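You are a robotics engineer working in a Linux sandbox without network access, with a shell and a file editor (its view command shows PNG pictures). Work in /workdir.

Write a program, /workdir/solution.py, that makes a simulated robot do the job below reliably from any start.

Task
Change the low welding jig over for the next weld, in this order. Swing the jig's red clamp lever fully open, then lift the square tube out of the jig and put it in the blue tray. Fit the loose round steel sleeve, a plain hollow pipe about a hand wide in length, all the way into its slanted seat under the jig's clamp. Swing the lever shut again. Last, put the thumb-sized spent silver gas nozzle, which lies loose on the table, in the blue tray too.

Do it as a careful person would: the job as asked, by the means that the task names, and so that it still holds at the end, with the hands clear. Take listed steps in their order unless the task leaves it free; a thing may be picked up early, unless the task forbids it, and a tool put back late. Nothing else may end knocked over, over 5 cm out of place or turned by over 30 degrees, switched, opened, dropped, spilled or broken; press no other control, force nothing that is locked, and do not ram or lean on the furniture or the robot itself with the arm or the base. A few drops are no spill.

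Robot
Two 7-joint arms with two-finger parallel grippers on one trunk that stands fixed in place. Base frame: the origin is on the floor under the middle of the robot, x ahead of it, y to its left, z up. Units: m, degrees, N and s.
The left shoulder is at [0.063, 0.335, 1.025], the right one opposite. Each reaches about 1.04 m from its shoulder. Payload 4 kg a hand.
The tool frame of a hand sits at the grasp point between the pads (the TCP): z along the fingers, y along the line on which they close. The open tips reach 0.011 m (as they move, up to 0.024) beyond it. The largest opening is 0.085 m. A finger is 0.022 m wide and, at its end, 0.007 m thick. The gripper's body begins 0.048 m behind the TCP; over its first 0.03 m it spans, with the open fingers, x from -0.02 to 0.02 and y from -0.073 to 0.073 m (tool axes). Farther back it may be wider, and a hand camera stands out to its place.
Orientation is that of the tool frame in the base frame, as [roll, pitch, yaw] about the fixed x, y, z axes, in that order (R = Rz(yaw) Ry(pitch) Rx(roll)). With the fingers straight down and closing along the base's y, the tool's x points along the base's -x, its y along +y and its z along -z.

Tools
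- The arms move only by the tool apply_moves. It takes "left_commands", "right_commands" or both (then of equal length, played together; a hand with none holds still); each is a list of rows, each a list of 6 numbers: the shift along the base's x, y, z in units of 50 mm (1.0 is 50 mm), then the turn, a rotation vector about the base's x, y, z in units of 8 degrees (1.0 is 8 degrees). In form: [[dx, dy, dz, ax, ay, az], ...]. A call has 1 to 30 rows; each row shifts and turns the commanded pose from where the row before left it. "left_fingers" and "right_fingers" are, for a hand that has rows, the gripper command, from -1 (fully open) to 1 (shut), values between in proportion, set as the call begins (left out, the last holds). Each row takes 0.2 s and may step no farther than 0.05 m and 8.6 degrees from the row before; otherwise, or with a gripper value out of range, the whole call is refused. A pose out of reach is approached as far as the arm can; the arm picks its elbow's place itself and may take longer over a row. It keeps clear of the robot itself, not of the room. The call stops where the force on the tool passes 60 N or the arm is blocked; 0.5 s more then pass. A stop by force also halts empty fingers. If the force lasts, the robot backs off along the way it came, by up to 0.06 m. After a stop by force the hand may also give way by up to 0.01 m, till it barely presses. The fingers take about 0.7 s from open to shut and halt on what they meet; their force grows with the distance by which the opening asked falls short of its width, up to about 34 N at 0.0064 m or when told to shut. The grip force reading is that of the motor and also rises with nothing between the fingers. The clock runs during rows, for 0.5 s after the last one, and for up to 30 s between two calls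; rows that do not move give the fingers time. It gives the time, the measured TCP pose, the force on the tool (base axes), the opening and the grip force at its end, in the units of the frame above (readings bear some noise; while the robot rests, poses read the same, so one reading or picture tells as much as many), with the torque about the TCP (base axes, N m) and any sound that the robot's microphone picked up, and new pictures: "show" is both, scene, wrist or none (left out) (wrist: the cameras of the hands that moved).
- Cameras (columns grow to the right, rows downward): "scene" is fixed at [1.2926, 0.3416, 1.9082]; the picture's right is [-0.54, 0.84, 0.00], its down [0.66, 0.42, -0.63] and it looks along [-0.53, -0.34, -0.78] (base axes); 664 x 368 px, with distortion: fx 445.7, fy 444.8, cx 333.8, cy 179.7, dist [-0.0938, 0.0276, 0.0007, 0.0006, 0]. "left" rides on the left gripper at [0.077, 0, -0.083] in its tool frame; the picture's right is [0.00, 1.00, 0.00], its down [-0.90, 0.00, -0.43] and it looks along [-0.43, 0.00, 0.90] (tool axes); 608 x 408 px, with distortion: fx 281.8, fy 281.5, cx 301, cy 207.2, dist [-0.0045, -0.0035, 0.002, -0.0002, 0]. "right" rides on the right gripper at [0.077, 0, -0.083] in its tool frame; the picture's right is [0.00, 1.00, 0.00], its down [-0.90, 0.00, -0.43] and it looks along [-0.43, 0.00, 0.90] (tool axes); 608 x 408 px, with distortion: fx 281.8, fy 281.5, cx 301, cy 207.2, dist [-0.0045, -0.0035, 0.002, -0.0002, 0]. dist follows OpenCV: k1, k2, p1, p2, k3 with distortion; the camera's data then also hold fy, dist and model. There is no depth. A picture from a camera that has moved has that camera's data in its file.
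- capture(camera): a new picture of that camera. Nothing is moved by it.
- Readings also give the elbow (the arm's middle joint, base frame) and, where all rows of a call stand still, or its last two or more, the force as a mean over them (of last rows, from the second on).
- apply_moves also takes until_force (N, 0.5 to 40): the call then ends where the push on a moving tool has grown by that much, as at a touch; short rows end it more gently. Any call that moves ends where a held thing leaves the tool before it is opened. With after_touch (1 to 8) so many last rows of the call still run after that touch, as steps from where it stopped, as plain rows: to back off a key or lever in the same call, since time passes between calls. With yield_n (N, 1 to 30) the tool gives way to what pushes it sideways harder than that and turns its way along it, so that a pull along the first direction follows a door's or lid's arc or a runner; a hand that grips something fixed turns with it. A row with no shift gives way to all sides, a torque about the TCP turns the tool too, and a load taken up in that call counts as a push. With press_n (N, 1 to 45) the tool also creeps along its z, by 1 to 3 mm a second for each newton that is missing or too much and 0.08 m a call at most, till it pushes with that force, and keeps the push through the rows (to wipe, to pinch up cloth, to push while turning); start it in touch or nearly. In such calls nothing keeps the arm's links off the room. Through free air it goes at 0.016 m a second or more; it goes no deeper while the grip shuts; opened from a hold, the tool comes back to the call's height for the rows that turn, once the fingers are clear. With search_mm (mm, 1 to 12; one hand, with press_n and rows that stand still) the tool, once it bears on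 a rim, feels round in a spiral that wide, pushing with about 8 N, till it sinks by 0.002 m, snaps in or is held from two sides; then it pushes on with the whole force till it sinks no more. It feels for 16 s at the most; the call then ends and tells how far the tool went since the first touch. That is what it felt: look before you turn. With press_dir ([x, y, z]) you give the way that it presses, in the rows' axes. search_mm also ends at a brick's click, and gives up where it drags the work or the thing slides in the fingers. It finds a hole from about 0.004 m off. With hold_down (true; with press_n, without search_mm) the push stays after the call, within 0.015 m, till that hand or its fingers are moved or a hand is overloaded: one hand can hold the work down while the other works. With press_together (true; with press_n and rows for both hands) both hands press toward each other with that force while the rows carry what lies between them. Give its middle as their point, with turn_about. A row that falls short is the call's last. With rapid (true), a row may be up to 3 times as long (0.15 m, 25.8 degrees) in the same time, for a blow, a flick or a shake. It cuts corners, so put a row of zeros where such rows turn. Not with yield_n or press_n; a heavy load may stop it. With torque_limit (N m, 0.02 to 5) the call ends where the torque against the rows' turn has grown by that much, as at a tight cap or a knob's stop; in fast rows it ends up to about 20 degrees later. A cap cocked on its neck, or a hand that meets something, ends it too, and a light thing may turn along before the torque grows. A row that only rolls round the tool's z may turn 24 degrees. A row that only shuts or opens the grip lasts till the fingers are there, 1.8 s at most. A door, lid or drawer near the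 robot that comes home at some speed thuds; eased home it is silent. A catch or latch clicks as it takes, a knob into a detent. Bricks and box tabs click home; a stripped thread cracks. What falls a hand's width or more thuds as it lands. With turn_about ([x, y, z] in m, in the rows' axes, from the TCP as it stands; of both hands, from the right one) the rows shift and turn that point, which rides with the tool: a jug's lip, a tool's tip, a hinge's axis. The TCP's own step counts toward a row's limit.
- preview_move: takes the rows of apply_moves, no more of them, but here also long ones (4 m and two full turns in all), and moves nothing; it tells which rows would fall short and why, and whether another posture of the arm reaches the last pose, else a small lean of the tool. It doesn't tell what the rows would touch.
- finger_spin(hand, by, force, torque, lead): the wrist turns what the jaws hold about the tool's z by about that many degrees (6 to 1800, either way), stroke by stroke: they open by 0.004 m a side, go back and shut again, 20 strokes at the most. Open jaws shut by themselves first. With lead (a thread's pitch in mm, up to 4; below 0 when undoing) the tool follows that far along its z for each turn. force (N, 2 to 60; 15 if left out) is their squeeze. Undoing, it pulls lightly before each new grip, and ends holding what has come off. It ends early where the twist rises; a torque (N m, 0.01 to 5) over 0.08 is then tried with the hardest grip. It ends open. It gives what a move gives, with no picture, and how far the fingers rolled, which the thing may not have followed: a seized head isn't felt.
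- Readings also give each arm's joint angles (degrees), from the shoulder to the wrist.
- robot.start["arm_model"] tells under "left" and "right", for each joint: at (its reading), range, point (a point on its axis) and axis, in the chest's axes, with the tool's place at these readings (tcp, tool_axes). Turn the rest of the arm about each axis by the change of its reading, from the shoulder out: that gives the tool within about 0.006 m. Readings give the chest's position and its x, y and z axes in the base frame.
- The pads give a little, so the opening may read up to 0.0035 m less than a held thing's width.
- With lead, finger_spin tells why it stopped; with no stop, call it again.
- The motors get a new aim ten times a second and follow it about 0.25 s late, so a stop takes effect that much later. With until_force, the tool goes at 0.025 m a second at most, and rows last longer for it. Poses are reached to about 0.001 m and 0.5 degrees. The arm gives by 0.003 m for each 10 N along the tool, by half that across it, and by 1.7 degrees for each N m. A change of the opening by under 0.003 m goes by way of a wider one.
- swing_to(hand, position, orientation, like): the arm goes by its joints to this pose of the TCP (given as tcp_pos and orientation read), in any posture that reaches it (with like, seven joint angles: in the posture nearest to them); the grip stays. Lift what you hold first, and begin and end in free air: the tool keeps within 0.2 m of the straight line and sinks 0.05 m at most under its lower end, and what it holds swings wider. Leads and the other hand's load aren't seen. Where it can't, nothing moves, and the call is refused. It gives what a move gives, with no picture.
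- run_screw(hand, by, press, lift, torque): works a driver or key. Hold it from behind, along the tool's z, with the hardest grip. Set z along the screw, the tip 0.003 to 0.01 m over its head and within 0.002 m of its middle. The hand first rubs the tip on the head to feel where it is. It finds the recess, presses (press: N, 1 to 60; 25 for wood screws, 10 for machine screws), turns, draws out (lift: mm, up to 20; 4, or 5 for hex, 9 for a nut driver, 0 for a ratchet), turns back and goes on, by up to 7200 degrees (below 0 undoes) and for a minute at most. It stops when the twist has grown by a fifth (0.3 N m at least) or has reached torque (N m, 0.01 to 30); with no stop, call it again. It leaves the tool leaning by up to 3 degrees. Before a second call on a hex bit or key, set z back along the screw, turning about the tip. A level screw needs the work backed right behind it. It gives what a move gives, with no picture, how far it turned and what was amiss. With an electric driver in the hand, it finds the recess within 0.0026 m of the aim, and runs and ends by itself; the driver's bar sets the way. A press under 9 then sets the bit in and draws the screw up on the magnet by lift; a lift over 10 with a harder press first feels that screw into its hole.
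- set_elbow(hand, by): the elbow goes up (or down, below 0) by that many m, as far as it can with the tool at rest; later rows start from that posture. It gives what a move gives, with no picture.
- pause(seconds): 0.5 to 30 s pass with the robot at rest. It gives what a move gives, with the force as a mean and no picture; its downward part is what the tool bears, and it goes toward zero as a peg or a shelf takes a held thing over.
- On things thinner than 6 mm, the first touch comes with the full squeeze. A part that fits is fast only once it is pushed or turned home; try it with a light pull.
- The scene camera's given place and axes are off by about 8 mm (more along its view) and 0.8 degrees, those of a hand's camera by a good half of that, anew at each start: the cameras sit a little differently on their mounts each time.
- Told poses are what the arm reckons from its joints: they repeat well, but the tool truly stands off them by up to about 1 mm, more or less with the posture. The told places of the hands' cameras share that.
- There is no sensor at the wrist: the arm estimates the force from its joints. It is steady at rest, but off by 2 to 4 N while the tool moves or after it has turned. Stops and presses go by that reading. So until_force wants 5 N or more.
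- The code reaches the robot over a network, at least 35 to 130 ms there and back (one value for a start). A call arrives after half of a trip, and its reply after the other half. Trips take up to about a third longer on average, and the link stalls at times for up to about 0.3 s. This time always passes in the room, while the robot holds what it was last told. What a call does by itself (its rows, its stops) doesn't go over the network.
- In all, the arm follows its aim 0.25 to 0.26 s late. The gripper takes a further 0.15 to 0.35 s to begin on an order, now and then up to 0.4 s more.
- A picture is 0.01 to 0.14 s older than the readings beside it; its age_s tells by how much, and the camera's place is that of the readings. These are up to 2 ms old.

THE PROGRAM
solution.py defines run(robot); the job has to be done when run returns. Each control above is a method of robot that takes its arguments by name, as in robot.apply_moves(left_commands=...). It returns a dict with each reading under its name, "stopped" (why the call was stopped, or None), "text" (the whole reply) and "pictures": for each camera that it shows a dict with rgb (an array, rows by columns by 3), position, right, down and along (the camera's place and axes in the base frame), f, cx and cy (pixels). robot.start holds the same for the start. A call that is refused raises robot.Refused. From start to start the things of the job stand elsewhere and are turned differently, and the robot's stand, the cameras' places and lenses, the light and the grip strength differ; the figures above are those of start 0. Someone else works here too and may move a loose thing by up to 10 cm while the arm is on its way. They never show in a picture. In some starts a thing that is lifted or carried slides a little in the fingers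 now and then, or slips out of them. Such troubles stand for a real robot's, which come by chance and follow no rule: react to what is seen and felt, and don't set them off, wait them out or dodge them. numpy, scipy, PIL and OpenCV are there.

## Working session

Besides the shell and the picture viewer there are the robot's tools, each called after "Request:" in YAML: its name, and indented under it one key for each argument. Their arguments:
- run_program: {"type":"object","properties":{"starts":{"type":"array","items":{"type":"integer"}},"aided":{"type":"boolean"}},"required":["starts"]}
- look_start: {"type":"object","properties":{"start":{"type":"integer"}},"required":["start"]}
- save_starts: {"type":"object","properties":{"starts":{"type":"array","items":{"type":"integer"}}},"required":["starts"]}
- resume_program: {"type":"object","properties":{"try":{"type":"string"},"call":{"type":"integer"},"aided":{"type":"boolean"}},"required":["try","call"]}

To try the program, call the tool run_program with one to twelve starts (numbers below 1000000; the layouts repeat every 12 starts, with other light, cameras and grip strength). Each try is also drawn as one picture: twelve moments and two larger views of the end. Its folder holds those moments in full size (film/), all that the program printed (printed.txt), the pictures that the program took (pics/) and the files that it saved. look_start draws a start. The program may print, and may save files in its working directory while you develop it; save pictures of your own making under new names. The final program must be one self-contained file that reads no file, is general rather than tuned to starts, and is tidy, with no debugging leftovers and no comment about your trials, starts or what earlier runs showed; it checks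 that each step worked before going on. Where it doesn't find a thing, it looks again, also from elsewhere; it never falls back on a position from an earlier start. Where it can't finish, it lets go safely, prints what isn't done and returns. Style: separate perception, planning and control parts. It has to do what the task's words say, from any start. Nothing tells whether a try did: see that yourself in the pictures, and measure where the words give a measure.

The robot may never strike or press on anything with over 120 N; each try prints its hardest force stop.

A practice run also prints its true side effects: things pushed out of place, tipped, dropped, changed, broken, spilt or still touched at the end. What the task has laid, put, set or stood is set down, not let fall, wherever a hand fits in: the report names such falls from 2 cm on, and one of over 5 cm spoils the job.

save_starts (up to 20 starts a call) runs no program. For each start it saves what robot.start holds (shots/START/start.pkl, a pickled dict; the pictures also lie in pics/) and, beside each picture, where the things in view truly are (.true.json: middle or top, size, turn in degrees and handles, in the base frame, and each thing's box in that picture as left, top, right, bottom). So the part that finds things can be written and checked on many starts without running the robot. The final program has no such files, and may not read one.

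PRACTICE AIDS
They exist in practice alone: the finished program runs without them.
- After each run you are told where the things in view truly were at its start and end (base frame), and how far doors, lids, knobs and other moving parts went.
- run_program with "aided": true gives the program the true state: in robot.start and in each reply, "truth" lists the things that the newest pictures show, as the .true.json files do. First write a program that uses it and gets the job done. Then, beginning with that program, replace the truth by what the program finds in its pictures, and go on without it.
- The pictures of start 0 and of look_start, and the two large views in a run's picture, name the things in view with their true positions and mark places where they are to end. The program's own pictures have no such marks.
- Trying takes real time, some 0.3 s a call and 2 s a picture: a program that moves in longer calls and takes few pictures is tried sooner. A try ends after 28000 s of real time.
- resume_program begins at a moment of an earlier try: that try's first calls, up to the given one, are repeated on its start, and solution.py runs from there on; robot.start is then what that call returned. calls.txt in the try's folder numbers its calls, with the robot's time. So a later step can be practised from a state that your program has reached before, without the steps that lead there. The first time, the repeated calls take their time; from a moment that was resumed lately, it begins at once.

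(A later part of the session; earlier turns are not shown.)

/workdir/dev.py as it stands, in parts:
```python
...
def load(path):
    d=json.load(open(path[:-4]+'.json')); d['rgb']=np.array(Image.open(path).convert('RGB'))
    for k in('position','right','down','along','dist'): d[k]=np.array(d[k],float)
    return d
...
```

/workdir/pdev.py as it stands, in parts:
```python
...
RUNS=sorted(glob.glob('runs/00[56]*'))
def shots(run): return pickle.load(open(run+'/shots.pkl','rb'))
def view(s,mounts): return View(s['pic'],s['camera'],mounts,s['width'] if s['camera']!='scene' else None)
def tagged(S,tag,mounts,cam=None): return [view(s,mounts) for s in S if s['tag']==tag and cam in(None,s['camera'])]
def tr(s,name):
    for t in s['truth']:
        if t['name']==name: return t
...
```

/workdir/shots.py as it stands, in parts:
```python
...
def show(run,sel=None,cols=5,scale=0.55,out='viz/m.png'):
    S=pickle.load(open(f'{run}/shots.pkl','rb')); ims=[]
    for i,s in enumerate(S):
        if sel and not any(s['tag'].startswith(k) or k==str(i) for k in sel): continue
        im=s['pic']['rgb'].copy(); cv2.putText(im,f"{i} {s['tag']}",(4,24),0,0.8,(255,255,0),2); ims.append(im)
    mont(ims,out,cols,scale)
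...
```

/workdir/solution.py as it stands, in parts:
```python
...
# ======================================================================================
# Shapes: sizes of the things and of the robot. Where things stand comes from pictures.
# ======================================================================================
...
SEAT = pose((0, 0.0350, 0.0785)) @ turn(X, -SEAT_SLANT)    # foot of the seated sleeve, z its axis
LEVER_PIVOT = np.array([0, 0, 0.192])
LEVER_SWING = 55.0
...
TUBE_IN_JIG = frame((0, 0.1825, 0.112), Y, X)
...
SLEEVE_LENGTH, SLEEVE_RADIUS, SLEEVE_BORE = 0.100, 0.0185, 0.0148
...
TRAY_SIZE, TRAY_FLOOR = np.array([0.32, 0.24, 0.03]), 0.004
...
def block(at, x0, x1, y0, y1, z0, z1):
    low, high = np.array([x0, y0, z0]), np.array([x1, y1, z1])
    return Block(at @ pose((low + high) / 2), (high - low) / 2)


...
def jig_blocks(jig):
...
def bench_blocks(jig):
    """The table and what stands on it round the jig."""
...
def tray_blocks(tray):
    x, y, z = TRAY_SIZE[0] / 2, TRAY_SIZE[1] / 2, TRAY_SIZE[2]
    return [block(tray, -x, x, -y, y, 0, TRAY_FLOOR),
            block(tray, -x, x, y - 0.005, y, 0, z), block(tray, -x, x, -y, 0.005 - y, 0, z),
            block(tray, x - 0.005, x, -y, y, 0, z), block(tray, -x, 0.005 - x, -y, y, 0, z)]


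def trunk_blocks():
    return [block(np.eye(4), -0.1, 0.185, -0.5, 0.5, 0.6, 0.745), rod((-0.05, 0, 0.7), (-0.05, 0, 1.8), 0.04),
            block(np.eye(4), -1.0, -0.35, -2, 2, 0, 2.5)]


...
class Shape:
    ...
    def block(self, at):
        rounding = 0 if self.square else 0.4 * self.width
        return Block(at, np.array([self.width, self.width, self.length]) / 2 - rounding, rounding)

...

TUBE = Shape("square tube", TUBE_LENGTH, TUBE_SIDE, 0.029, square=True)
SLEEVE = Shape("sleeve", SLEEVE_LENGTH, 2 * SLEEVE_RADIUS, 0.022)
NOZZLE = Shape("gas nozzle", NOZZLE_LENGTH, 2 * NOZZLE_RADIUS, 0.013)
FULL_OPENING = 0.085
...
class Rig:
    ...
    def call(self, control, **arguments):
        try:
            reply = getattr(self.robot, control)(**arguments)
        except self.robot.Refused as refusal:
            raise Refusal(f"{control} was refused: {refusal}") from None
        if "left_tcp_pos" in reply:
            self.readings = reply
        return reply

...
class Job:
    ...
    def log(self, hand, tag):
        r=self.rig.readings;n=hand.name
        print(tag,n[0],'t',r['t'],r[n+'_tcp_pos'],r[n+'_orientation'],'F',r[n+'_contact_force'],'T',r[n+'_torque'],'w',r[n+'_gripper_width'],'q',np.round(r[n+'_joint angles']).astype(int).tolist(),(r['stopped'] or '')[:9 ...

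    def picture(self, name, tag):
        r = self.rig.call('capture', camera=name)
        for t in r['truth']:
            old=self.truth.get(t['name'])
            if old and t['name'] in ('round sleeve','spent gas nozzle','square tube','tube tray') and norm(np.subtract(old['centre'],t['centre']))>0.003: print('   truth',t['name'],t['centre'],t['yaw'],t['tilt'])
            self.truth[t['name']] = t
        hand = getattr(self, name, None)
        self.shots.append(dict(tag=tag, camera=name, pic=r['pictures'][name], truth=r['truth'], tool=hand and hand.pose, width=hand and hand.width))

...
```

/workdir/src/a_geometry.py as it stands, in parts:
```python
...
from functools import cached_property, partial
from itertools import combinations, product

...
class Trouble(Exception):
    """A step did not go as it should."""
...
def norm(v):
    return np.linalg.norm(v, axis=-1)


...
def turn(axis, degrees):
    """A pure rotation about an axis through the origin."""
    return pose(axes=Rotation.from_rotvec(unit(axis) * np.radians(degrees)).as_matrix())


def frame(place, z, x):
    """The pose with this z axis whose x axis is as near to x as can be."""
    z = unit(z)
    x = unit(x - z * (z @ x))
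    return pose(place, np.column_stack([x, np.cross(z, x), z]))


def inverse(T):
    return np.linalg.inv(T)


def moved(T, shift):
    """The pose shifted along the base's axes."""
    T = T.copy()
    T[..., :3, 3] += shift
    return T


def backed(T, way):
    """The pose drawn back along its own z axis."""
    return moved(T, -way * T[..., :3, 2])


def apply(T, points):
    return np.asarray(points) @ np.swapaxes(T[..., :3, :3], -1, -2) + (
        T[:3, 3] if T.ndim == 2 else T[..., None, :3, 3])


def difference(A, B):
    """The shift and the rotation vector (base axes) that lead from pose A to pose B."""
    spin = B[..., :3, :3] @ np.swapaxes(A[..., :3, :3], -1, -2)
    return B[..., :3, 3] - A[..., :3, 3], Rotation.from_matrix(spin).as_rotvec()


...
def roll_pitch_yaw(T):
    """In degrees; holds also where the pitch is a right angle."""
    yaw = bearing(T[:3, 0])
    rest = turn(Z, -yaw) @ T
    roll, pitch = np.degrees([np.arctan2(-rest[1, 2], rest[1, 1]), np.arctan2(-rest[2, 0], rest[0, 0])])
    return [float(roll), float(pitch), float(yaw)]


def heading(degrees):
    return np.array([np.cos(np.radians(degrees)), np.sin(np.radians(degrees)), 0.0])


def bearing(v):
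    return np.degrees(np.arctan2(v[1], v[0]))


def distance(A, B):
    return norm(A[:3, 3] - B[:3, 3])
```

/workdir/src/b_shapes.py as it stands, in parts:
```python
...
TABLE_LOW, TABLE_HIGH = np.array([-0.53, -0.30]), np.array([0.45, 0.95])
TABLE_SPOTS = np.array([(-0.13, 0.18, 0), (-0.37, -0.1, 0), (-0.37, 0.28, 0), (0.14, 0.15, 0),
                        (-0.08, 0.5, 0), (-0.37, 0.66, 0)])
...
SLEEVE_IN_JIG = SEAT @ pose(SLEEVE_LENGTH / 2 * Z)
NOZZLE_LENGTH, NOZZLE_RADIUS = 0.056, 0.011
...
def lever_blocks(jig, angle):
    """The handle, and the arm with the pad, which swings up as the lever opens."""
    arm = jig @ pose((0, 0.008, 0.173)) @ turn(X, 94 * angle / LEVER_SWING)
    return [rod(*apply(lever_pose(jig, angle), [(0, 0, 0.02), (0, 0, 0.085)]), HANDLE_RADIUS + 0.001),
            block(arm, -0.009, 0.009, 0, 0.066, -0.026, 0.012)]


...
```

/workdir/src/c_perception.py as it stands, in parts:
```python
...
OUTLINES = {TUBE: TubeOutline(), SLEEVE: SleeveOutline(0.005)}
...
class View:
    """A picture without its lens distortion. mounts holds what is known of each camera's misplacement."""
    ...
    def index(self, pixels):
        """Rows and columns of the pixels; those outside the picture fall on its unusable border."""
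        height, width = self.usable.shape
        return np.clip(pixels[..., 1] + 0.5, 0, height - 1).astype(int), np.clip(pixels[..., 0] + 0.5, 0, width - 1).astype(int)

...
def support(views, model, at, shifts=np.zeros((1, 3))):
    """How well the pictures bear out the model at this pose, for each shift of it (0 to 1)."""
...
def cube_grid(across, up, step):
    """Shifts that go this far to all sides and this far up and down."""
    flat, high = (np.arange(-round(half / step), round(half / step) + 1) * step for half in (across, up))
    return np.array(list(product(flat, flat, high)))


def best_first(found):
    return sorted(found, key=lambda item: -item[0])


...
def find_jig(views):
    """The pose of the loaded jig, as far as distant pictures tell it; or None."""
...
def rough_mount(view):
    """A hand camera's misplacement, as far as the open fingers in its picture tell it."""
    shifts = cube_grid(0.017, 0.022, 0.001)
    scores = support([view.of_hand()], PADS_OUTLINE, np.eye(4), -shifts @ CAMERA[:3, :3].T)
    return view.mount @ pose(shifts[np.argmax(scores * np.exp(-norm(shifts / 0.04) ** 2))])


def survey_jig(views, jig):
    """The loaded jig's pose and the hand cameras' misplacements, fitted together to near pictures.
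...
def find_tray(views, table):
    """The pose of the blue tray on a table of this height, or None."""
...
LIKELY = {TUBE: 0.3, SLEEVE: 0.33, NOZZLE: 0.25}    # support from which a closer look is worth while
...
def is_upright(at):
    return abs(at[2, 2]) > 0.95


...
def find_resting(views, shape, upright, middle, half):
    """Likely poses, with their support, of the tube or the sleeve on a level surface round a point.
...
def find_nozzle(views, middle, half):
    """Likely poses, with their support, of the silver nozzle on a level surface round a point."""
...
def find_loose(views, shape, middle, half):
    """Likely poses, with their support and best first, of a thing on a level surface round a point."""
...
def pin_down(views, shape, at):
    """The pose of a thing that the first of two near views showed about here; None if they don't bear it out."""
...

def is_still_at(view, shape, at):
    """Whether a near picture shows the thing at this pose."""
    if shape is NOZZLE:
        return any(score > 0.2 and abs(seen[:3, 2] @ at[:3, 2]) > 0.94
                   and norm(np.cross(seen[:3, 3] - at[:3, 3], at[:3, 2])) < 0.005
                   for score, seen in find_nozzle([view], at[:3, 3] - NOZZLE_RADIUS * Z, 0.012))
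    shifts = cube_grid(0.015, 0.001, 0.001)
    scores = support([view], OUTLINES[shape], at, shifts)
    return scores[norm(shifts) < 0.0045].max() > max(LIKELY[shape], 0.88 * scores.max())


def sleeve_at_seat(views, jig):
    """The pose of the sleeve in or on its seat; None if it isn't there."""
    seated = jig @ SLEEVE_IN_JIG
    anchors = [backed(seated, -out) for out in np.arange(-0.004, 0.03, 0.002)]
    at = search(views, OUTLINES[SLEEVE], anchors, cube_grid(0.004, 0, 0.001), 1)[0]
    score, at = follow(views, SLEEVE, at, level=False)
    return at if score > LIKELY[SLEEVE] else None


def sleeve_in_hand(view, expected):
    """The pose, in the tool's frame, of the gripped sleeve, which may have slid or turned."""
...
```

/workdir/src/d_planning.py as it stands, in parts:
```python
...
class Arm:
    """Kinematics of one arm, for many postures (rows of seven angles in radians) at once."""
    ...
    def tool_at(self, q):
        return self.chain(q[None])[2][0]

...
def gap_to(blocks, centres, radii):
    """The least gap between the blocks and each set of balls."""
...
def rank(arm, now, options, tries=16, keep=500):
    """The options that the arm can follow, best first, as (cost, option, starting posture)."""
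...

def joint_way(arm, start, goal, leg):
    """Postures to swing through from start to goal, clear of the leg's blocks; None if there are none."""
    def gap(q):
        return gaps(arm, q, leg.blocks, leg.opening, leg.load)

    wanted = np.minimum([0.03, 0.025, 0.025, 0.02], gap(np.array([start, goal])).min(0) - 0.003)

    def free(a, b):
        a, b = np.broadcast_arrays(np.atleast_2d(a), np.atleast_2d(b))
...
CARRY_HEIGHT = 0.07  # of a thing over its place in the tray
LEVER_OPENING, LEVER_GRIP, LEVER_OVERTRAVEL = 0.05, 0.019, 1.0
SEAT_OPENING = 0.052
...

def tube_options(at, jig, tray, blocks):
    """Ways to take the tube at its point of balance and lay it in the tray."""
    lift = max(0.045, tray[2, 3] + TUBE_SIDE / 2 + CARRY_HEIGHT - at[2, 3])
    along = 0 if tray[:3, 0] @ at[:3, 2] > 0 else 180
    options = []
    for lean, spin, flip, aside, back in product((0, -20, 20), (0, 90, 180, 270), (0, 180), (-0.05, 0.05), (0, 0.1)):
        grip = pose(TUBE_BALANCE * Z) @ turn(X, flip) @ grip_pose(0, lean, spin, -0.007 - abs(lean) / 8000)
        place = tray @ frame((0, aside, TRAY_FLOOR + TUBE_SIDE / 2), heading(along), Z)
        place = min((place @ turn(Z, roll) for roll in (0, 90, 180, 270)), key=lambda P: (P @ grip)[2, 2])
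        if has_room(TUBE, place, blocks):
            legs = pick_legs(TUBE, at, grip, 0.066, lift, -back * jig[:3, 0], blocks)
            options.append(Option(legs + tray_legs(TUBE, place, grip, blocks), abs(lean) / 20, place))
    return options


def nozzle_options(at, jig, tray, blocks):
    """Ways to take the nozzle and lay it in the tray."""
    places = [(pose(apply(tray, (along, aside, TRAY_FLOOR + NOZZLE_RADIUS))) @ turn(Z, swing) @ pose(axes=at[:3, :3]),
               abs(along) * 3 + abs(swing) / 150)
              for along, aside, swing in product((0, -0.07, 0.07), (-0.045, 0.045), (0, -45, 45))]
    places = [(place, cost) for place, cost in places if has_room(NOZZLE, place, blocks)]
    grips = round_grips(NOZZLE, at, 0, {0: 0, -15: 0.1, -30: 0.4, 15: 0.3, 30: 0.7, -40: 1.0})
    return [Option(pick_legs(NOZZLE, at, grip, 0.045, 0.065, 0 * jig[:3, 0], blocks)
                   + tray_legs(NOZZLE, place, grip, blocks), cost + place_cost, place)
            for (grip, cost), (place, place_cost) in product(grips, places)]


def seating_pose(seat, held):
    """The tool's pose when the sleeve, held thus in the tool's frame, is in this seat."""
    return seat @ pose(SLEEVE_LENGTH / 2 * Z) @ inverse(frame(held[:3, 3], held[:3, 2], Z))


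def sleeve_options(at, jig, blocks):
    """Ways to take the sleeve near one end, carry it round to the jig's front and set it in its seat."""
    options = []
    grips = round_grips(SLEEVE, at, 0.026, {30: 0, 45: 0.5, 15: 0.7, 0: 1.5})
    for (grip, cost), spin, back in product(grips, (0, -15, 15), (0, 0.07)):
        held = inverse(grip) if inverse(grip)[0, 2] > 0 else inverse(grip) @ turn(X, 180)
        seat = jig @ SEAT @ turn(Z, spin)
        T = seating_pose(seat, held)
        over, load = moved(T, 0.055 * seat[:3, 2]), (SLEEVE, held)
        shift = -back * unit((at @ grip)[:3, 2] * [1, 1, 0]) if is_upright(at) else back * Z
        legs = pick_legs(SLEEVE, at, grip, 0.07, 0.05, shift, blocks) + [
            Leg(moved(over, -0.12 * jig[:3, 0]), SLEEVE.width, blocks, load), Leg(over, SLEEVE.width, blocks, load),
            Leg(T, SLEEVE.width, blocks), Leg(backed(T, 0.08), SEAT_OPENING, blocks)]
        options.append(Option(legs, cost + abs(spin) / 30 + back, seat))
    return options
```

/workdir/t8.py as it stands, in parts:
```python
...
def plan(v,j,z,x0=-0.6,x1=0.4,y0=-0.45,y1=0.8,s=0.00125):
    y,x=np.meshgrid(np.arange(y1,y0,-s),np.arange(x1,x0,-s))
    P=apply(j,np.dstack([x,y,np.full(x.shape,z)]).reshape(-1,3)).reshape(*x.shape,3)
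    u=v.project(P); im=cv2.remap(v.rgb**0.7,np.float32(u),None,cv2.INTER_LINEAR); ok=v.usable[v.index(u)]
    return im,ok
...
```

```bash
cd /workdir && cat > src/e_control.py <<'E'


# ======================================================================================
# Control
# ======================================================================================

class Dropped(Trouble):
    """What the hand held has left it."""

    def __init__(self, shape, place):
        super().__init__(f"the {shape.name} left the fingers")
        self.shape, self.place = shape, place


class Refusal(Trouble):
    """The robot would not take an order."""


class Rig:
    """The robot and its latest readings."""

    def __init__(self, robot):
        self.robot, self.readings = robot, robot.start

    def call(self, control, **arguments):
        try:
            reply = getattr(self.robot, control)(**arguments)
        except self.robot.Refused as refusal:
            raise Refusal(f"{control} was refused: {refusal}") from None
        if "left_tcp_pos" in reply:
            self.readings = reply
        return reply

    def picture(self, camera):
        return self.call("capture", camera=camera)["pictures"][camera]


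class Hand:
    """Moves one arm and its gripper."""

    def __init__(self, rig, name):
        self.rig, self.name = rig, name
        self.arm = Arm(rig.robot.start, name)
        self.parked = False     # out of the other hand's way
        self.at_work = False    # near the work, so that it must draw back before it swings
        self.shut = False
        self.holding = None     # the shape that it carries
        self.trail = []         # the poses through which that was carried

    def reading(self, what):
        return np.array(self.rig.readings[f"{self.name}_{what}"], float)

    @property
    def pose(self):
        axes = Rotation.from_euler("xyz", self.reading("orientation"), degrees=True).as_matrix()
        return pose(self.reading("tcp_pos"), axes)

    @property
    def posture(self):
        return np.radians(self.reading("joint angles"))

    @property
    def width(self):
        return float(self.reading("gripper_width"))

    def _call(self, control, **arguments):
        stopped = self.rig.call(control, **arguments)["stopped"]
        if self.holding and self.width < 0.6 * self.holding.width:
            lost, self.holding = self.holding, None
            raise Dropped(lost, self.pose[:3, 3])
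        return stopped

    def _play(self, rows, **settings):
        for k in range(0, len(rows), 30):
            stopped = self._call("apply_moves", **{f"{self.name}_commands": rows[k:k + 30]}, **settings)
            if stopped:
                return stopped
        return None

    def _rows(self, goals, step, degrees):
        rows, at = [], self.pose
        for goal in goals:
            shift, spin = difference(at, goal)
            count = int(max(norm(shift) / step, np.degrees(norm(spin)) / degrees)) + 1
            rows += [(np.r_[shift / 0.05, np.degrees(spin) / 8] / count).tolist()] * count
            at = goal
        return rows

    def move(self, *goals, step=0.02):
        """Go through the goals in straight lines."""
        stopped = self._play(self._rows(goals, step, 4.0))
        if stopped:
            self._call("pause", seconds=0.5)
            raise Trouble(f"the {self.name} hand was {stopped}")
        if distance(self.pose, goals[-1]) > 0.01:
            raise Trouble(f"the {self.name} hand fell short of its goal")

    def settle(self, goal):
        """Take out what is left of the error after a move."""
        for _ in range(3):
            shift, spin = difference(self.pose, goal)
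            if norm(shift) < 0.0005 and norm(spin) < 0.005:
                break
            self.move(goal, step=0.003)

    def feel(self, goal, force=6.0, step=0.002):
        """Go toward the goal till the tool touches something; tells whether it did."""
        return bool(self._play(self._rows([goal], step, 2.0), until_force=force))

    def swing(self, postures, piece=60.0):
        """Go by the joints through these postures, in pieces short enough to keep to the way planned."""
        self.parked = False
        for goal in postures:
            start = self.posture
            pieces = int(np.abs(goal - start)[:6].max() / np.radians(piece)) + 1
            for share in np.arange(1, pieces + 1) / pieces:
                q = start + share * (goal - start)
                T = self.arm.tool_at(q)
                try:
                    stopped = self._call("swing_to", hand=self.name, position=T[:3, 3].tolist(),
                                         orientation=roll_pitch_yaw(T), like=np.degrees(q).tolist())
                except Refusal:
                    if piece < 20:
                        raise
                    self.swing([q], piece / 4)
                    continue
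                if stopped:
                    raise Trouble(f"the {self.name} arm was {stopped}")

    def fingers(self, opening):
        """Set the fingers; at 0 they grip as hard as they can."""
        self.shut, self.holding = opening == 0, None
        self._play([[0.0] * 6] * 2, **{f"{self.name}_fingers": float(np.clip(1 - 2 * opening / FULL_OPENING, -1, 1))})

    def reach(self, goal):
        """Bring the open fingers round a thing."""
        self.at_work = True
        if self.feel(goal, force=15.0, step=0.005):
            raise Trouble(f"the {self.name} hand met something on its way")
        self.settle(goal)

    def grip(self, width, shape=None):
        """Shut the fingers on something of this width; shape tells what it is, if it is to be carried."""
        self.fingers(0)
        if abs(self.width - width) > 0.005:
            raise Trouble(f"the {self.name} fingers shut to {self.width:.3f} m instead of {width:.3f} m")
        self.holding, self.trail = shape, []

    def carry(self, goal, step=0.02):
        self.trail.append(self.pose)
        self.move(goal, step=step)

    def set_down(self, goal):
        """Lower what the hand holds till it rests, which should be at the goal, and let go."""
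        self.move(moved(goal, 0.025 * Z), step=0.012)
        for _ in range(3):
            touched = self.feel(moved(goal, -0.015 * Z), force=5.0)
            if not touched:
                raise Trouble(f"there is nothing under the {self.holding.name}")
            if self.pose[2, 3] < goal[2, 3] + 0.004:
                break
        self.fingers(self.width + 0.02)

    def leave(self, goal):
        self.move(goal, step=0.012)
        self.at_work = False

    def get_clear(self):
        """After a trouble: put back what is carried, let go, and draw back from the work."""
        if self.holding and self.trail:
            with suppress(Trouble):
                for at in self.trail[:0:-1]:
                    self.move(at, step=0.012)
                self.set_down(self.trail[0])
        if self.holding:
            self.feel(moved(self.pose, -0.3 * Z), force=8.0, step=0.005)
        if self.shut:
            self.fingers(self.width + 0.02)
        if self.at_work:
            self.feel(backed(self.pose, 0.09), force=20.0, step=0.005)
            self.at_work = False
E
cat > src/f_job.py <<'E'


# ======================================================================================
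# The job
# ======================================================================================

class NoWay(Trouble):
    """No plan keeps the arm within its range and clear of everything."""


class Missing(Trouble):
    """A thing was sought everywhere in vain."""


class Workplace:
    """What is known of the things round the robot."""

    def __init__(self):
        self.jig = self.tray = None
        self.lever = 0.0
        self.things = {}    # the poses of the loose things that are known
        self.hints = {}     # the places near which the others may be

    @property
    def table(self):
        return self.jig[2, 3]

    def lose(self, shape, near):
        self.things.pop(shape, None)
        self.hints[shape] = near

    def shift_tray(self, tray):
        """Note the tray's new pose, with what lies in it; returns the motion from the old one."""
        if tray[:3, 0] @ self.tray[:3, 0] < 0:
            tray = tray @ turn(Z, 180)
        motion = tray @ inverse(self.tray)
        self.things.update({shape: motion @ at for shape, at in self.things.items() if self.in_tray(shape, at)})
        self.tray = tray
        return motion

    def solids(self, without=None):
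        """The jig, the tray, the bench and the loose things, less the lever or one thing."""
        blocks = jig_blocks(self.jig) + bench_blocks(self.jig)
        blocks += [] if self.tray is None else tray_blocks(self.tray)
        blocks += [] if without == "lever" else lever_blocks(self.jig, self.lever)
        return blocks + [shape.block(at) for shape, at in self.things.items() if shape is not without]

    def obstacles(self, without=None):
        """The solids, and the room in which things that are not yet found may stand."""
        if self.jig is None:
            return [block(np.eye(4), 0.48, 2, -2, 2, 0, 1.4), block(np.eye(4), 0, 2, -2, 2, 0, 0.95)]
        unseen = block(self.jig, TABLE_LOW[0], TABLE_HIGH[0], TABLE_LOW[1], TABLE_HIGH[1], 0, SLEEVE_LENGTH)
        return self.solids(without) + ([] if SLEEVE in self.things else [unseen])

    def spots(self, near=None):
        """Places on the table to search round: first the one named, then those nearest to it."""
        spots = list(apply(self.jig, TABLE_SPOTS))
        if near is None:
            return spots
        return [np.r_[near[:2], self.table]] + sorted(spots, key=lambda spot: norm(spot - near))

    def could_lie(self, shape, at, among=None):
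        """Whether this pose is over the table and not inside something else."""
        place = apply(inverse(self.jig), at[:3, 3])[:2]
        core = np.linspace(*shape.ends(at), 11)[1:-1]
        return ((TABLE_LOW < place) & (place < TABLE_HIGH)).all() and gap_to(
            among or self.solids(shape), core[None], 0.0)[0] > 0.2 * shape.width

    def candidates(self, views, shape, middle, half):
        """Poses that are worth a closer look, those on the free table first."""
        found = [at for score, at in find_loose(views, shape, middle, half)
                 if score > LIKELY[shape] and self.could_lie(shape, at, bench_blocks(self.jig))]
        return sorted(found, key=lambda at: not self.could_lie(shape, at))

    def in_tray(self, shape, at):
        ends = apply(inverse(self.tray), shape.ends(at))
        return (np.abs(ends[:, :2]) < TRAY_SIZE[:2] / 2 + 0.008).all() and ends[:, 2].max() < shape.width / 2 + 0.015

    def is_seated(self, at):
        off = inverse(self.jig @ SLEEVE_IN_JIG) @ at
        return (np.abs(off[:3, 3]) < (0.005, 0.004, 0.0045)).all() and abs(off[2, 2]) > np.cos(np.radians(4))


class Crew:
    """The two hands: takes them through free air, to their work or to where they can see."""

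    LOOKOUTS = ((0.42, 35), (0.27, 15), (0.5, 55))    # how far aside, and how far turned inward

    def __init__(self, robot, place):
        self.rig, self.place = Rig(robot), place
        self.hands = self.left, self.right = Hand(self.rig, "left"), Hand(self.rig, "right")
        self.mounts = {}

    def other(self, hand):
        return self.right if hand is self.left else self.left

    def go(self, hand, plan, without=None):
        """Take the hand to the beginning of the best option that plan gives, and return that option."""
        other = self.other(hand)
        blocks = self.place.obstacles(without) + trunk_blocks() + other.arm.blocks(other.posture)
        for _, option, posture in rank(hand.arm, hand.posture, plan(blocks))[:8]:
            way = joint_way(hand.arm, hand.posture, posture, option.legs[0])
            if way:
                if abs(hand.width - option.legs[0].opening) > 0.003:
                    hand.fingers(option.legs[0].opening)
                with suppress(Refusal):
                    hand.swing(way)
                    return option
        raise NoWay(f"the {hand.name} hand found no clear way")

    def park(self, hand, lookout=LOOKOUTS[0]):
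        self.go(hand, partial(lookout_options, 1 if hand is self.left else -1, *lookout))
        hand.parked = True

    def begin(self, plan, without=None, hands=None):
        """The first hand that can follow the plan and its option, with that hand at its beginning."""
        for hand in hands or sorted(self.hands, key=lambda hand: hand.parked):
            if not self.other(hand).parked:
                self.park(self.other(hand))
            with suppress(NoWay):
                return hand, self.go(hand, plan, without)
        raise NoWay("no hand found a clear way")

    def view(self, hand):
        return View(self.rig.picture(hand.name), hand.name, self.mounts, hand.width)

    def look(self, target, azimuth, elevation, way, roll=0, hands=None):
        hand, _ = self.begin(partial(view_options, target, azimuth, elevation, way, roll), hands=hands)
        return self.view(hand)

    def look_out(self, target, aside, elevation, way):
        """Look at the target from the robot's side, or so many degrees aside from that."""
        return self.look(target, bearing(target - self.left.arm.shoulder) + aside, elevation, way)

    def look_at_jig(self, point, azimuth, *wish, hands=None):
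        """Look at a point of the jig's frame from a side that is given in that frame."""
        jig = self.place.jig
        return self.look(apply(jig, point), bearing(jig[:3, 0]) + azimuth, *wish, hands=hands)

    def get_clear(self):
        for hand in self.hands:
            with suppress(Trouble):
                hand.get_clear()


class Scout:
    """Finds things, by looking from as many places as it takes."""

    JIG_VIEWS = {"left": ((0, 70, 0.36), (-10, 30, 0.33), (-60, 45, 0.33), (-15, 55, 0.36, 90)),
                 "right": ((10, 70, 0.36), (5, 30, 0.33))}

    def __init__(self, crew):
        self.crew, self.place = crew, crew.place
        self.lookouts = cycle(crew.LOOKOUTS)

    def survey(self):
        """Find the jig, the cameras' misplacements, the tube, the tray and the sleeve."""
        crew, place = self.crew, self.place
        far = self.overview()
        jig = find_jig(far)
        if jig is None:
            raise Trouble("the jig is not to be seen")
        place.jig = jig
        near = [crew.look_at_jig((0, 0.12, 0.1), *wish, hands=[hand])
                for hand in crew.hands[::-1] for wish in self.JIG_VIEWS[hand.name]]
        place.jig, mounts = survey_jig(near, jig)
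        crew.mounts.update(mounts)
        if support(near, LOADED_JIG_OUTLINE, place.jig)[0] < 0.32:
            raise Trouble("the near pictures don't bear out where the jig stands")
        tube = place.jig @ TUBE_IN_JIG
        place.lose(TUBE, tube[:3, 3])
        if support(near, OUTLINES[TUBE], tube)[0] > LIKELY[TUBE]:
            place.things[TUBE] = tube
        place.tray = find_tray(far[:2], place.table)
        if place.tray is None:
            place.tray = self.seek_tray()
        standing = find_resting(far[:2], SLEEVE, True, apply(place.jig, (-0.2, 0.15, 0)), 0.45)
        place.hints[SLEEVE] = next((at[:3, 3] for _, at in best_first(standing) if place.could_lie(SLEEVE, at)), None)
        self.locate(SLEEVE)

    def overview(self):
        """Pictures of both hands from the next lookouts, and one of the fixed camera."""
        crew, lookout = self.crew, next(self.lookouts)
        if self.place.jig is None:
            for hand in crew.hands:
                hand.move(moved(hand.pose, min(0, 0.33 - hand.pose[0, 3]) * X))
        for hand in sorted(crew.hands[::-1], key=lambda hand: hand.parked):
            crew.park(hand, lookout)
        crew.mounts.clear()
        for hand in crew.hands:
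            crew.mounts[hand.name] = rough_mount(crew.view(hand))
        return [crew.view(hand) for hand in crew.hands] + [View(crew.rig.picture("scene"), "scene", crew.mounts)]

    def seek_tray(self, near=None):
        for spot in self.place.spots(near):
            with suppress(NoWay):
                tray = find_tray([self.crew.look_out(spot, 0, 75, 0.45)], self.place.table)
                if tray is not None:
                    return tray
        raise Missing("the blue tray was not found")

    def locate(self, shape):
        """The pose of a loose thing, which is sought unless it is known."""
        if shape not in self.place.things:
            self.place.things[shape] = self.seek(shape, self.place.hints.get(shape))
        return self.place.things[shape]

    def seek(self, shape, near):
        crew, place = self.crew, self.place
        if shape is SLEEVE and near is not None and norm(near - apply(place.jig, SLEEVE_IN_JIG[:3, 3])) < 0.12:
            views = [crew.look_at_jig(SLEEVE_IN_JIG[:3, 3], *wish) for wish in ((-35, 45, 0.24), (-10, 25, 0.24))]
            at = sleeve_at_seat(views, place.jig)
            if at is not None:
                return at
        for (aside, elevation), spot in product(((0, 78), (25, 62)), place.spots(near)):
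            with suppress(NoWay):
                first = crew.look_out(spot, aside, elevation, 0.38)
                for guess in place.candidates([first], shape, spot, 0.2)[:2]:
                    at = pin_down([first, crew.look_out(guess[:3, 3], aside - 25, 50, 0.3)], shape, guess)
                    if at is not None and place.could_lie(shape, at):
                        return at
        raise Missing(f"the {shape.name} was not found")

    def lever_angle(self, hand):
        angle = lever_angle(self.crew.view(hand), self.place.jig)
        for azimuth in (-10, -35):
            if angle is None:
                angle = lever_angle(self.crew.look_at_jig(LEVER_PIVOT, azimuth, 20, 0.28), self.place.jig)
        if angle is None:
            raise Trouble("the lever is not to be seen")
        return angle


class Job:
    """The steps. Each one checks its outcome, and may be tried again after a trouble."""

    ATTEMPTS = 5
    LEVER_TOLERANCE = 6.0

    def __init__(self, robot):
        self.place = Workplace()
        self.crew = Crew(robot, self.place)
        self.scout = Scout(self.crew)
        self.doubted = pose()    # where a picture last failed to show a thing

    def steps(self):
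        return [("find the jig, the tray and the sleeve", self.scout.survey),
                ("swing the lever open", partial(self.swing_lever, LEVER_SWING)),
                ("put the square tube in the tray", partial(self.stow, TUBE, tube_options)),
                ("fit the sleeve into its seat", self.fit_sleeve),
                ("swing the lever shut", partial(self.swing_lever, 0.0)),
                ("put the gas nozzle in the tray", partial(self.stow, NOZZLE, nozzle_options))]

    def attempt(self, name, step):
        """Try a step till it works; tells whether it did."""
        for _ in range(self.ATTEMPTS):
            try:
                step()
                return True
            except Exception as trouble:    # whatever it was, the hands must come clear
                print(f"Trouble with '{name}': {trouble}")
                if isinstance(trouble, Dropped):
                    self.place.lose(trouble.shape, trouble.place)
                self.crew.get_clear()
                if isinstance(trouble, Missing):
                    break
        return False

    def withdraw(self):
        for hand in self.crew.hands:
            if not hand.parked:
                with suppress(Trouble):
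                    self.crew.park(hand)

    def swing_lever(self, end):
        crew, place = self.crew, self.place
        hand, option = crew.begin(partial(lever_options, place.jig, place.lever, end), "lever", crew.hands[::-1])
        _, grip, *arc, away = (leg.goal for leg in option.legs)
        angle = lever_angle(crew.view(hand), place.jig)
        if angle is not None and abs(angle - place.lever) > self.LEVER_TOLERANCE:
            place.lever = np.clip(angle, 0, LEVER_SWING)
            raise Trouble(f"the lever stands at {angle:.0f} degrees")
        hand.reach(grip)
        hand.grip(LEVER_GRIP)
        hand.move(*arc)
        place.lever = end
        hand.fingers(LEVER_OPENING)
        hand.leave(away)
        angle = self.scout.lever_angle(hand)
        if abs(angle - end) > self.LEVER_TOLERANCE:
            place.lever = np.clip(angle, 0, LEVER_SWING)
            raise Trouble(f"the lever stays at {angle:.0f} degrees")
        crew.park(hand)

    def pick(self, shape, plan):
        """Take a thing and carry it through the first legs of its plan; returns the hand and its option."""
        at = self.place.things[shape]
        try:
            hand, option = self.crew.begin(partial(plan, at), shape)
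        finally:
            self.place.lose(shape, at[:3, 3])
        _, grip, lifted, aside = (leg.goal for leg in option.legs[:4])
        if not is_still_at(self.crew.view(hand), shape, at) and distance(at, self.doubted) > 0.005:
            self.doubted = at
            raise Trouble(f"the {shape.name} doesn't show where it was")
        hand.reach(grip)
        hand.grip(shape.width - 0.001, shape)
        hand.carry(lifted, step=0.008)
        hand.carry(aside)
        return hand, option

    def stow(self, shape, plan):
        """Put a thing in the tray."""
        crew, place = self.crew, self.place
        if place.in_tray(shape, self.scout.locate(shape)):
            return
        hand, option = self.pick(shape, partial(plan, place.jig, place.tray))
        over, _, away = (leg.goal for leg in option.legs[4:])
        hand.carry(over)
        target = option.place
        tray = find_tray([crew.view(each) for each in crew.hands], place.table)
        if tray is not None and distance(tray, place.tray) > 0.012:
            over, away, target = place.shift_tray(tray) @ np.array([over, away, target])
            hand.carry(over)
        hand.set_down(moved(over, -CARRY_HEIGHT * Z))
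        place.things[shape] = target
        hand.leave(away)
        view = crew.look_out(place.tray[:3, 3], 0, 80, 0.42)
        place.lose(shape, target[:3, 3])
        for at in place.candidates([view], shape, place.tray[:3, 3] + TRAY_FLOOR * Z, 0.15):
            if place.in_tray(shape, at) and place.could_lie(shape, at):
                place.things[shape] = at
                return
        raise Trouble(f"the {shape.name} doesn't show in the tray")

    def fit_sleeve(self):
        place = self.place
        if place.is_seated(self.scout.locate(SLEEVE)):
            return
        hand, option = self.pick(SLEEVE, partial(sleeve_options, place.jig))
        self.insert(hand, option)
        place.things[SLEEVE] = seated = place.jig @ SLEEVE_IN_JIG
        hand.leave(backed(hand.pose, 0.08))
        views = [self.crew.view(hand), self.crew.look_at_jig(SLEEVE_IN_JIG[:3, 3], -10, 25, 0.24)]
        at = sleeve_at_seat(views, place.jig)
        if at is None or not place.is_seated(at):
            place.lose(SLEEVE, seated[:3, 3])
            raise Trouble("the sleeve doesn't show all the way in its seat")

    def insert(self, hand, option):
        """Lower the sleeve between the seat's cheeks to its floor, bring it to the ledge and let go."""
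        across, downhill, axis = (self.place.jig @ SEAT)[:3, :3].T
        front = option.legs[4]

        def measured(held):
            return sleeve_in_hand(self.crew.view(hand), held)

        def aim(held, height, aside=0.0):
            return moved(seating_pose(option.place, held), height * axis + aside * across - 0.004 * downhill)

        held = measured(front.load[1])
        hand.carry(front.goal)
        held = measured(held)
        hand.carry(aim(held, 0.055))
        for aside in (0, 0.0025, -0.0025, 0.005, -0.005):
            held = measured(held)
            hand.carry(aim(held, 0.02, aside), step=0.01)
            hand.settle(aim(held, 0.02, aside))
            touched = hand.feel(aim(held, -0.008, aside))
            if touched and (hand.pose - aim(held, 0))[:3, 3] @ axis < 0.0055:
                hand.feel(moved(hand.pose, 0.0007 * axis + 0.01 * downhill), step=0.001)
                hand.fingers(SEAT_OPENING)
                return
            hand.move(aim(held, 0.055), step=0.01)
        raise Trouble("the sleeve would not go down into its seat")


def run(robot):
    job = Job(robot)
    steps = job.steps()
    while steps and job.attempt(*steps[0]):
        steps.pop(0)
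    job.withdraw()
    print("Not done: " + "; ".join(name for name, _ in steps) if steps else "The jig is changed over.")
E
python - <<'E'
def sub(path, old, new, count=1):
    s=open(path).read()
    assert old in s, (path, old)
    open(path,'w').write(s.replace(old,new,count))
sub('src/a_geometry.py','combinations, product','combinations, cycle, product')
p='src/d_planning.py'
sub(p,'def tube_options(at, jig, tray, blocks)','def tube_options(jig, tray, at, blocks)')
sub(p,'def nozzle_options(at, jig, tray, blocks)','def nozzle_options(jig, tray, at, blocks)')
sub(p,'def sleeve_options(at, jig, blocks)','def sleeve_options(jig, at, blocks)')
E
mkdir -p dev && cat > dev/debug.py <<'E'


# ---- dev only
import builtins, pickle, sys, time, traceback
_shots=[]; _truth={}
def _log(*a):
    with open('log.txt','a') as f: builtins.print(*a,file=f)
def print(*a):
    builtins.print(*a); _log('PRINT',*a)
    if sys.exc_info()[0] and not issubclass(sys.exc_info()[0],Trouble): builtins.print(traceback.format_exc())
def _stack():
    f=sys._getframe(2); out=[]
    while f:
        n=f.f_code.co_name
        if n=='attempt' or n=='run': break
        if not n.startswith(('_','<')) and n not in('picture','view','call'): out.append(n)
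        f=f.f_back
    return '/'.join(out[::-1])
_call0=Rig.call
def _call(self,control,**k):
    try: r=_call0(self,control,**k)
    except Refusal as e: _log('REFUSED',_stack(),e); raise
    for t in r.get('truth') or []:
        old=_truth.get(t['name'])
        if t['name'] in('round sleeve','spent gas nozzle','square tube','tube tray') and (not old or norm(np.subtract(old['centre'],t['centre']))>0.003): _log('   truth',t['name'],t['centre'],t['yaw'],t.get('tilt'))
        _truth[t['name']]=t
    if control=='capture':
        c=k['camera']; R=self.readings
        _shots.append(dict(tag=_stack(),camera=c,pic=r['pictures'][c],truth=r.get('truth'),width=R.get(c+'_gripper_width')))
        _log('shot',len(_shots)-1,c,_stack())
    else:
        n=k.get('hand') or ('left' if 'left_commands' in k else 'right' if 'right_commands' in k else 'left')
        _log(_stack(),n[0],'t',r['t'],r[n+'_tcp_pos'],r[n+'_orientation'],'F',r[n+'_contact_force'],'w',r[n+'_gripper_width'],'q',np.round(r[n+'_joint angles']).astype(int).tolist(),(r['stopped'] or '')[:110],[l[:120] for l in r['text'].split('\n') if not l.startswith(('left','right','chest','t:','stopped','truth'))] or '')
    return r
Rig.call=_call
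def _fmt(v):
    if isinstance(v,np.ndarray) and v.shape==(4,4): return f"[{np.round(v[:3,3],4).tolist()} z{np.round(v[:3,2],3).tolist()} yaw{bearing(v[:3,0]):.1f}]"
    if isinstance(v,(list,tuple)): return '('+', '.join(_fmt(x) for x in v[:4])+')'
    if isinstance(v,dict): return str({k:_fmt(x) for k,x in v.items()})
    if isinstance(v,(float,np.floating)): return f"{v:.3f}"
    if isinstance(v,Option): return f"opt{v.cost:.2f}"
    if isinstance(v,np.ndarray): return str(np.round(v,2).tolist())
    return str(v)
def _watch(name,show=_fmt):
    f=globals()[name]
    def _w(*a,**k):
        t=time.process_time(); v=f(*a,**k); _log('  =',name,show(v),f'{time.process_time()-t:.1f}s'); return v
    globals()[name]=_w
for _n in 'find_jig survey_jig lever_angle find_tray find_loose pin_down is_still_at sleeve_at_seat sleeve_in_hand find_aslant'.split(): _watch(_n)
_watch('rank',lambda v:f"{len(v)} {_fmt(v[0][:2]) if v else ''}")
_watch('joint_way',lambda v:v and len(v))
_run=run
def run(robot):
    try: _run(robot)
    finally: pickle.dump(_shots,open('shots.pkl','wb'))
E
cat > build.sh <<'E'
#!/bin/sh
cd /workdir; cat src/[a-z]_*.py "$@" > solution.py; python -m py_compile solution.py && python -m pyflakes solution.py 2>/dev/null; wc -l solution.py
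E
chmod +x build.sh; ./build.sh dev/debug.py
cat > t10.py <<'E'
from pdev import *
CAL=pickle.load(open('cal.pkl','rb'))
for run in RUNS:
    S=shots(run); j,m=CAL[run]; out=[]
    if not tagged(S,'before gas nozzle',m): continue
    at=pin_down(tagged(S,'sleeve',m),SLEEVE,pose(next(tr(s,'round sleeve') for s in S if tr(s,'round sleeve'))['centre']))
    c=np.array(next(tr(s,'spent gas nozzle') for s in S if tr(s,'spent gas nozzle'))['centre'])
    a=pin_down(tagged(S,'nozzle',m),NOZZLE,frame(c+[0.003,0,0.001],X,Z))
    for sh,T,name in((TUBE,j@TUBE_IN_JIG,'square tube'),(SLEEVE,at,'sleeve'),(NOZZLE,a,'gas nozzle')):
        for w in('before ','at '):
            v=tagged(S,w+name,m)[0]
            out.append(f"{w[0]}:{int(is_still_at(v,sh,T))}"+''.join(str(int(is_still_at(v,sh,moved(T,0.02*heading(d))))) for d in(0,90,180,270)))
        if sh is SLEEVE: out.append(f"{support([v],OUTLINES[sh],T,cube_grid(.004,.001,.001)).max():.2f}")
        if sh is NOZZLE: out.append(str([round(float(s),2) for s,_ in find_nozzle([v],T[:3,3]-0.011*Z,0.012)]))
        out.append('|')
    print(run[9:],*out)
E
python t10.py
```

```text
1889 solution.py
start1 b:10001 a:10101 | b:10000 a:10000 0.64 | b:10000 a:10000 [0.34] |
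start2 b:11100 a:10101 | b:10000 a:10000 0.64 | b:10010 a:10000 [0.51] |
start3 b:10100 a:00000 | b:10000 a:10000 0.53 | b:10010 a:10000 [0.56] |
start5 b:10101 a:00000 | b:10000 a:10000 0.47 | b:10010 a:10010 [0.59] |
start7 b:11100 a:00101 | b:10000 a:10000 0.58 | b:10010 a:00000 [0.52] |
start10 b:11000 a:00000 | b:10000 a:10000 0.64 | b:11000 a:10010 [0.46] |
start11 b:11101 a:00001 | b:10000 a:10000 0.49 | b:10000 a:00000 [0.63] |
start12 b:10100 a:10101 | b:10000 a:10000 0.62 | b:10010 a:10010 [0.54] |
start13 b:10101 a:10101 | b:10000 a:10000 0.59 | b:10000 a:00000 [0.34] |
start14 b:01000 a:00000 | b:10000 a:10000 0.62 | b:10010 a:00000 [0.53] |
start15 b:11000 a:10101 | b:10000 a:10000 0.60 | b:10000 a:11000 [0.59] |
start16 b:10100 a:10101 | b:10000 a:10000 0.59 | b:10010 a:00000 [0.51] |
start6 b:11100 a:00000 | b:10000 a:10000 0.52 | b:10010 a:00000 [0.54] |
start8 b:10100 a:10101 | b:10000 a:10000 0.54 | b:10000 a:10000 [0.35] |
start9 b:11100 a:00000 | b:10000 a:10000 0.49 | b:10010 a:00000 [0.71] |
```

```bash
cd /workdir && python - <<'E'
def sub(path, old, new, count=1):
    s=open(path).read()
    assert old in s, (path, old)
    open(path,'w').write(s.replace(old,new,count))
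p='src/c_perception.py'
s=open(p).read()
a=s.index('def is_still_at'); b=s.index('def sleeve_at_seat')
s=s[:a]+'''def is_still_at(view, shape, at):
    """Whether a near picture shows the thing at this pose."""
    if shape is NOZZLE:
        return any(score > 0.2 and distance(seen, at) < 0.01 and abs(seen[:3, 2] @ at[:3, 2]) > 0.94
                   and norm(np.cross(seen[:3, 3] - at[:3, 3], at[:3, 2])) < 0.005
                   for score, seen in find_nozzle([view], at[:3, 3] - NOZZLE_RADIUS * Z, 0.03))
    shifts = cube_grid(0.015, 0.001, 0.001)
    scores = support([view], OUTLINES[shape], at, shifts)
    here = scores[norm(shifts) < 0.0045].max()
    return here > LIKELY[shape] and (shape is TUBE or here > 0.88 * scores.max())


'''+s[b:]
open(p,'w').write(s)
p='src/f_job.py'
sub(p,'''        if not is_still_at(self.crew.view(hand), shape, at) and distance(at, self.doubted) > 0.005:
            self.doubted = at
            raise Trouble(f"the {shape.name} doesn't show where it was")
        hand.reach(grip)
''','''        self.make_sure(hand, shape, at)
        hand.reach(grip)
        if is_upright(at):
            self.make_sure(hand, shape, at)
''')
sub(p,'''    def pick(self''','''    def make_sure(self, hand, shape, at):
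        """Check that a thing hasn't been moved. A search that has found it here again outweighs one picture."""
        if distance(at, self.doubted) > 0.005 and not is_still_at(self.crew.view(hand), shape, at):
            self.doubted = at
            raise Trouble(f"the {shape.name} doesn't show where it was")

    def pick(self''')
E
./build.sh dev/debug.py
```

```text
1896 solution.py
```

Request:
run_program:
  starts: [0,8]
  aided: true

```text
start 0: the program ran to its end; ended at 355 s after 155 calls; force stops 0; side effects: none; picture: runs/007_start0/film.png
truly, at the start (base frame, m): jig clamp lever middle [0.936, -0.172, 0.947], turned to -0.0 degrees (shut 0.0, open 55.0); square tube middle [0.936, 0.01, 0.817], turned -90.0 degrees; tube tray middle [0.56, 0.12, 0.72], turned -90.0 degrees; round sleeve middle [0.504, -0.376, 0.755], turned 29.0 degrees; sleeve seat top [0.936, -0.139, 0.786], turned -90.0 degrees; spent gas nozzle middle [0.858, 0.085, 0.715], turned -109.0 degrees
truly, at the end (base frame, m): jig clamp lever middle [0.936, -0.172, 0.947], turned to 0.0 degrees (shut 0.0, open 55.0); square tube middle [0.512, 0.117, 0.729], turned -90.0 degrees; tube tray middle [0.56, 0.12, 0.72], turned -90.0 degrees; round sleeve middle [0.936, -0.105, 0.822], turned 90.0 degrees; sleeve seat top [0.936, -0.139, 0.786], turned -90.0 degrees; spent gas nozzle middle [0.606, 0.117, 0.719], turned -109.0 degrees
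truly, parts that move: jig clamp lever turns from 0 (shut) to 55 (open) degrees: -0 at the start, -0 to 55 on the way, 0 at the end; jig clamp arm turns from -1 (shut) to 97 (open) degrees: 0 at the start, 0 to 95 on the way, -0 at the end; torch trigger turns from 0 (shut) to 8 (open) degrees: -0 at the start, -0 to -0 on the way, -0 at the end; side clamp lever turns from 0 (shut) to 110 (open) degrees: -0 at the start, -0 to -0 on the way, -0 at the end; side clamp ram slides from -1 (shut) to 51 (open) mm: -0 at the start, -0 to -0 on the way, -0 at the end
The jig is changed over.

start 8: the program ran to its end; ended at 386 s after 168 calls; force stops 0; side effects: none; picture: runs/007_start8/film.png
truly, at the start (base frame, m): jig clamp lever middle [0.736, -0.072, 0.947], turned to -0.0 degrees (shut 0.0, open 55.0); square tube middle [0.736, 0.11, 0.817], turned -90.0 degrees; tube tray middle [0.317, 0.292, 0.72], turned -92.0 degrees; round sleeve middle [0.362, -0.255, 0.755], turned 46.0 degrees; sleeve seat top [0.736, -0.039, 0.786], turned -90.0 degrees; spent gas nozzle middle [0.658, 0.185, 0.715], turned -109.0 degrees; jig clamp arm middle [0.736, -0.035, 0.873], turned to 0.0 degrees (shut -1.0, open 97.0); wire offcut middle [0.572, 0.182, 0.707], turned -90.0 degrees; nut middle [0.514, 0.032, 0.709], turned -80.0 degrees; wire offcut middle [0.577, 0.099, 0.707], turned -90.0 degrees
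truly, at the end (base frame, m): jig clamp lever middle [0.736, -0.072, 0.947], turned to 0.0 degrees (shut 0.0, open 55.0); square tube middle [0.365, 0.289, 0.729], turned -92.0 degrees; tube tray middle [0.317, 0.292, 0.72], turned -92.0 degrees; round sleeve middle [0.737, -0.005, 0.823], turned 144.0 degrees; sleeve seat top [0.736, -0.039, 0.786], turned -90.0 degrees; spent gas nozzle middle [0.271, 0.36, 0.719], turned -153.0 degrees
truly, parts that move: jig clamp lever turns from 0 (shut) to 55 (open) degrees: -0 at the start, -0 to 55 on the way, 0 at the end; jig clamp arm turns from -1 (shut) to 97 (open) degrees: 0 at the start, 0 to 95 on the way, -0 at the end; torch trigger turns from 0 (shut) to 8 (open) degrees: -0 at the start, -0 to -0 on the way, -0 at the end; upper clamp ram slides from -1 (shut) to 67 (open) mm: 0 at the start, 0 to 0 on the way, 0 at the end; side clamp lever turns from 0 (shut) to 110 (open) degrees: -0 at the start, -0 to -0 on the way, -0 at the end; side clamp ram slides from -1 (shut) to 51 (open) mm: -0 at the start, -0 to -0 on the way, -0 at the end
The jig is changed over.
```

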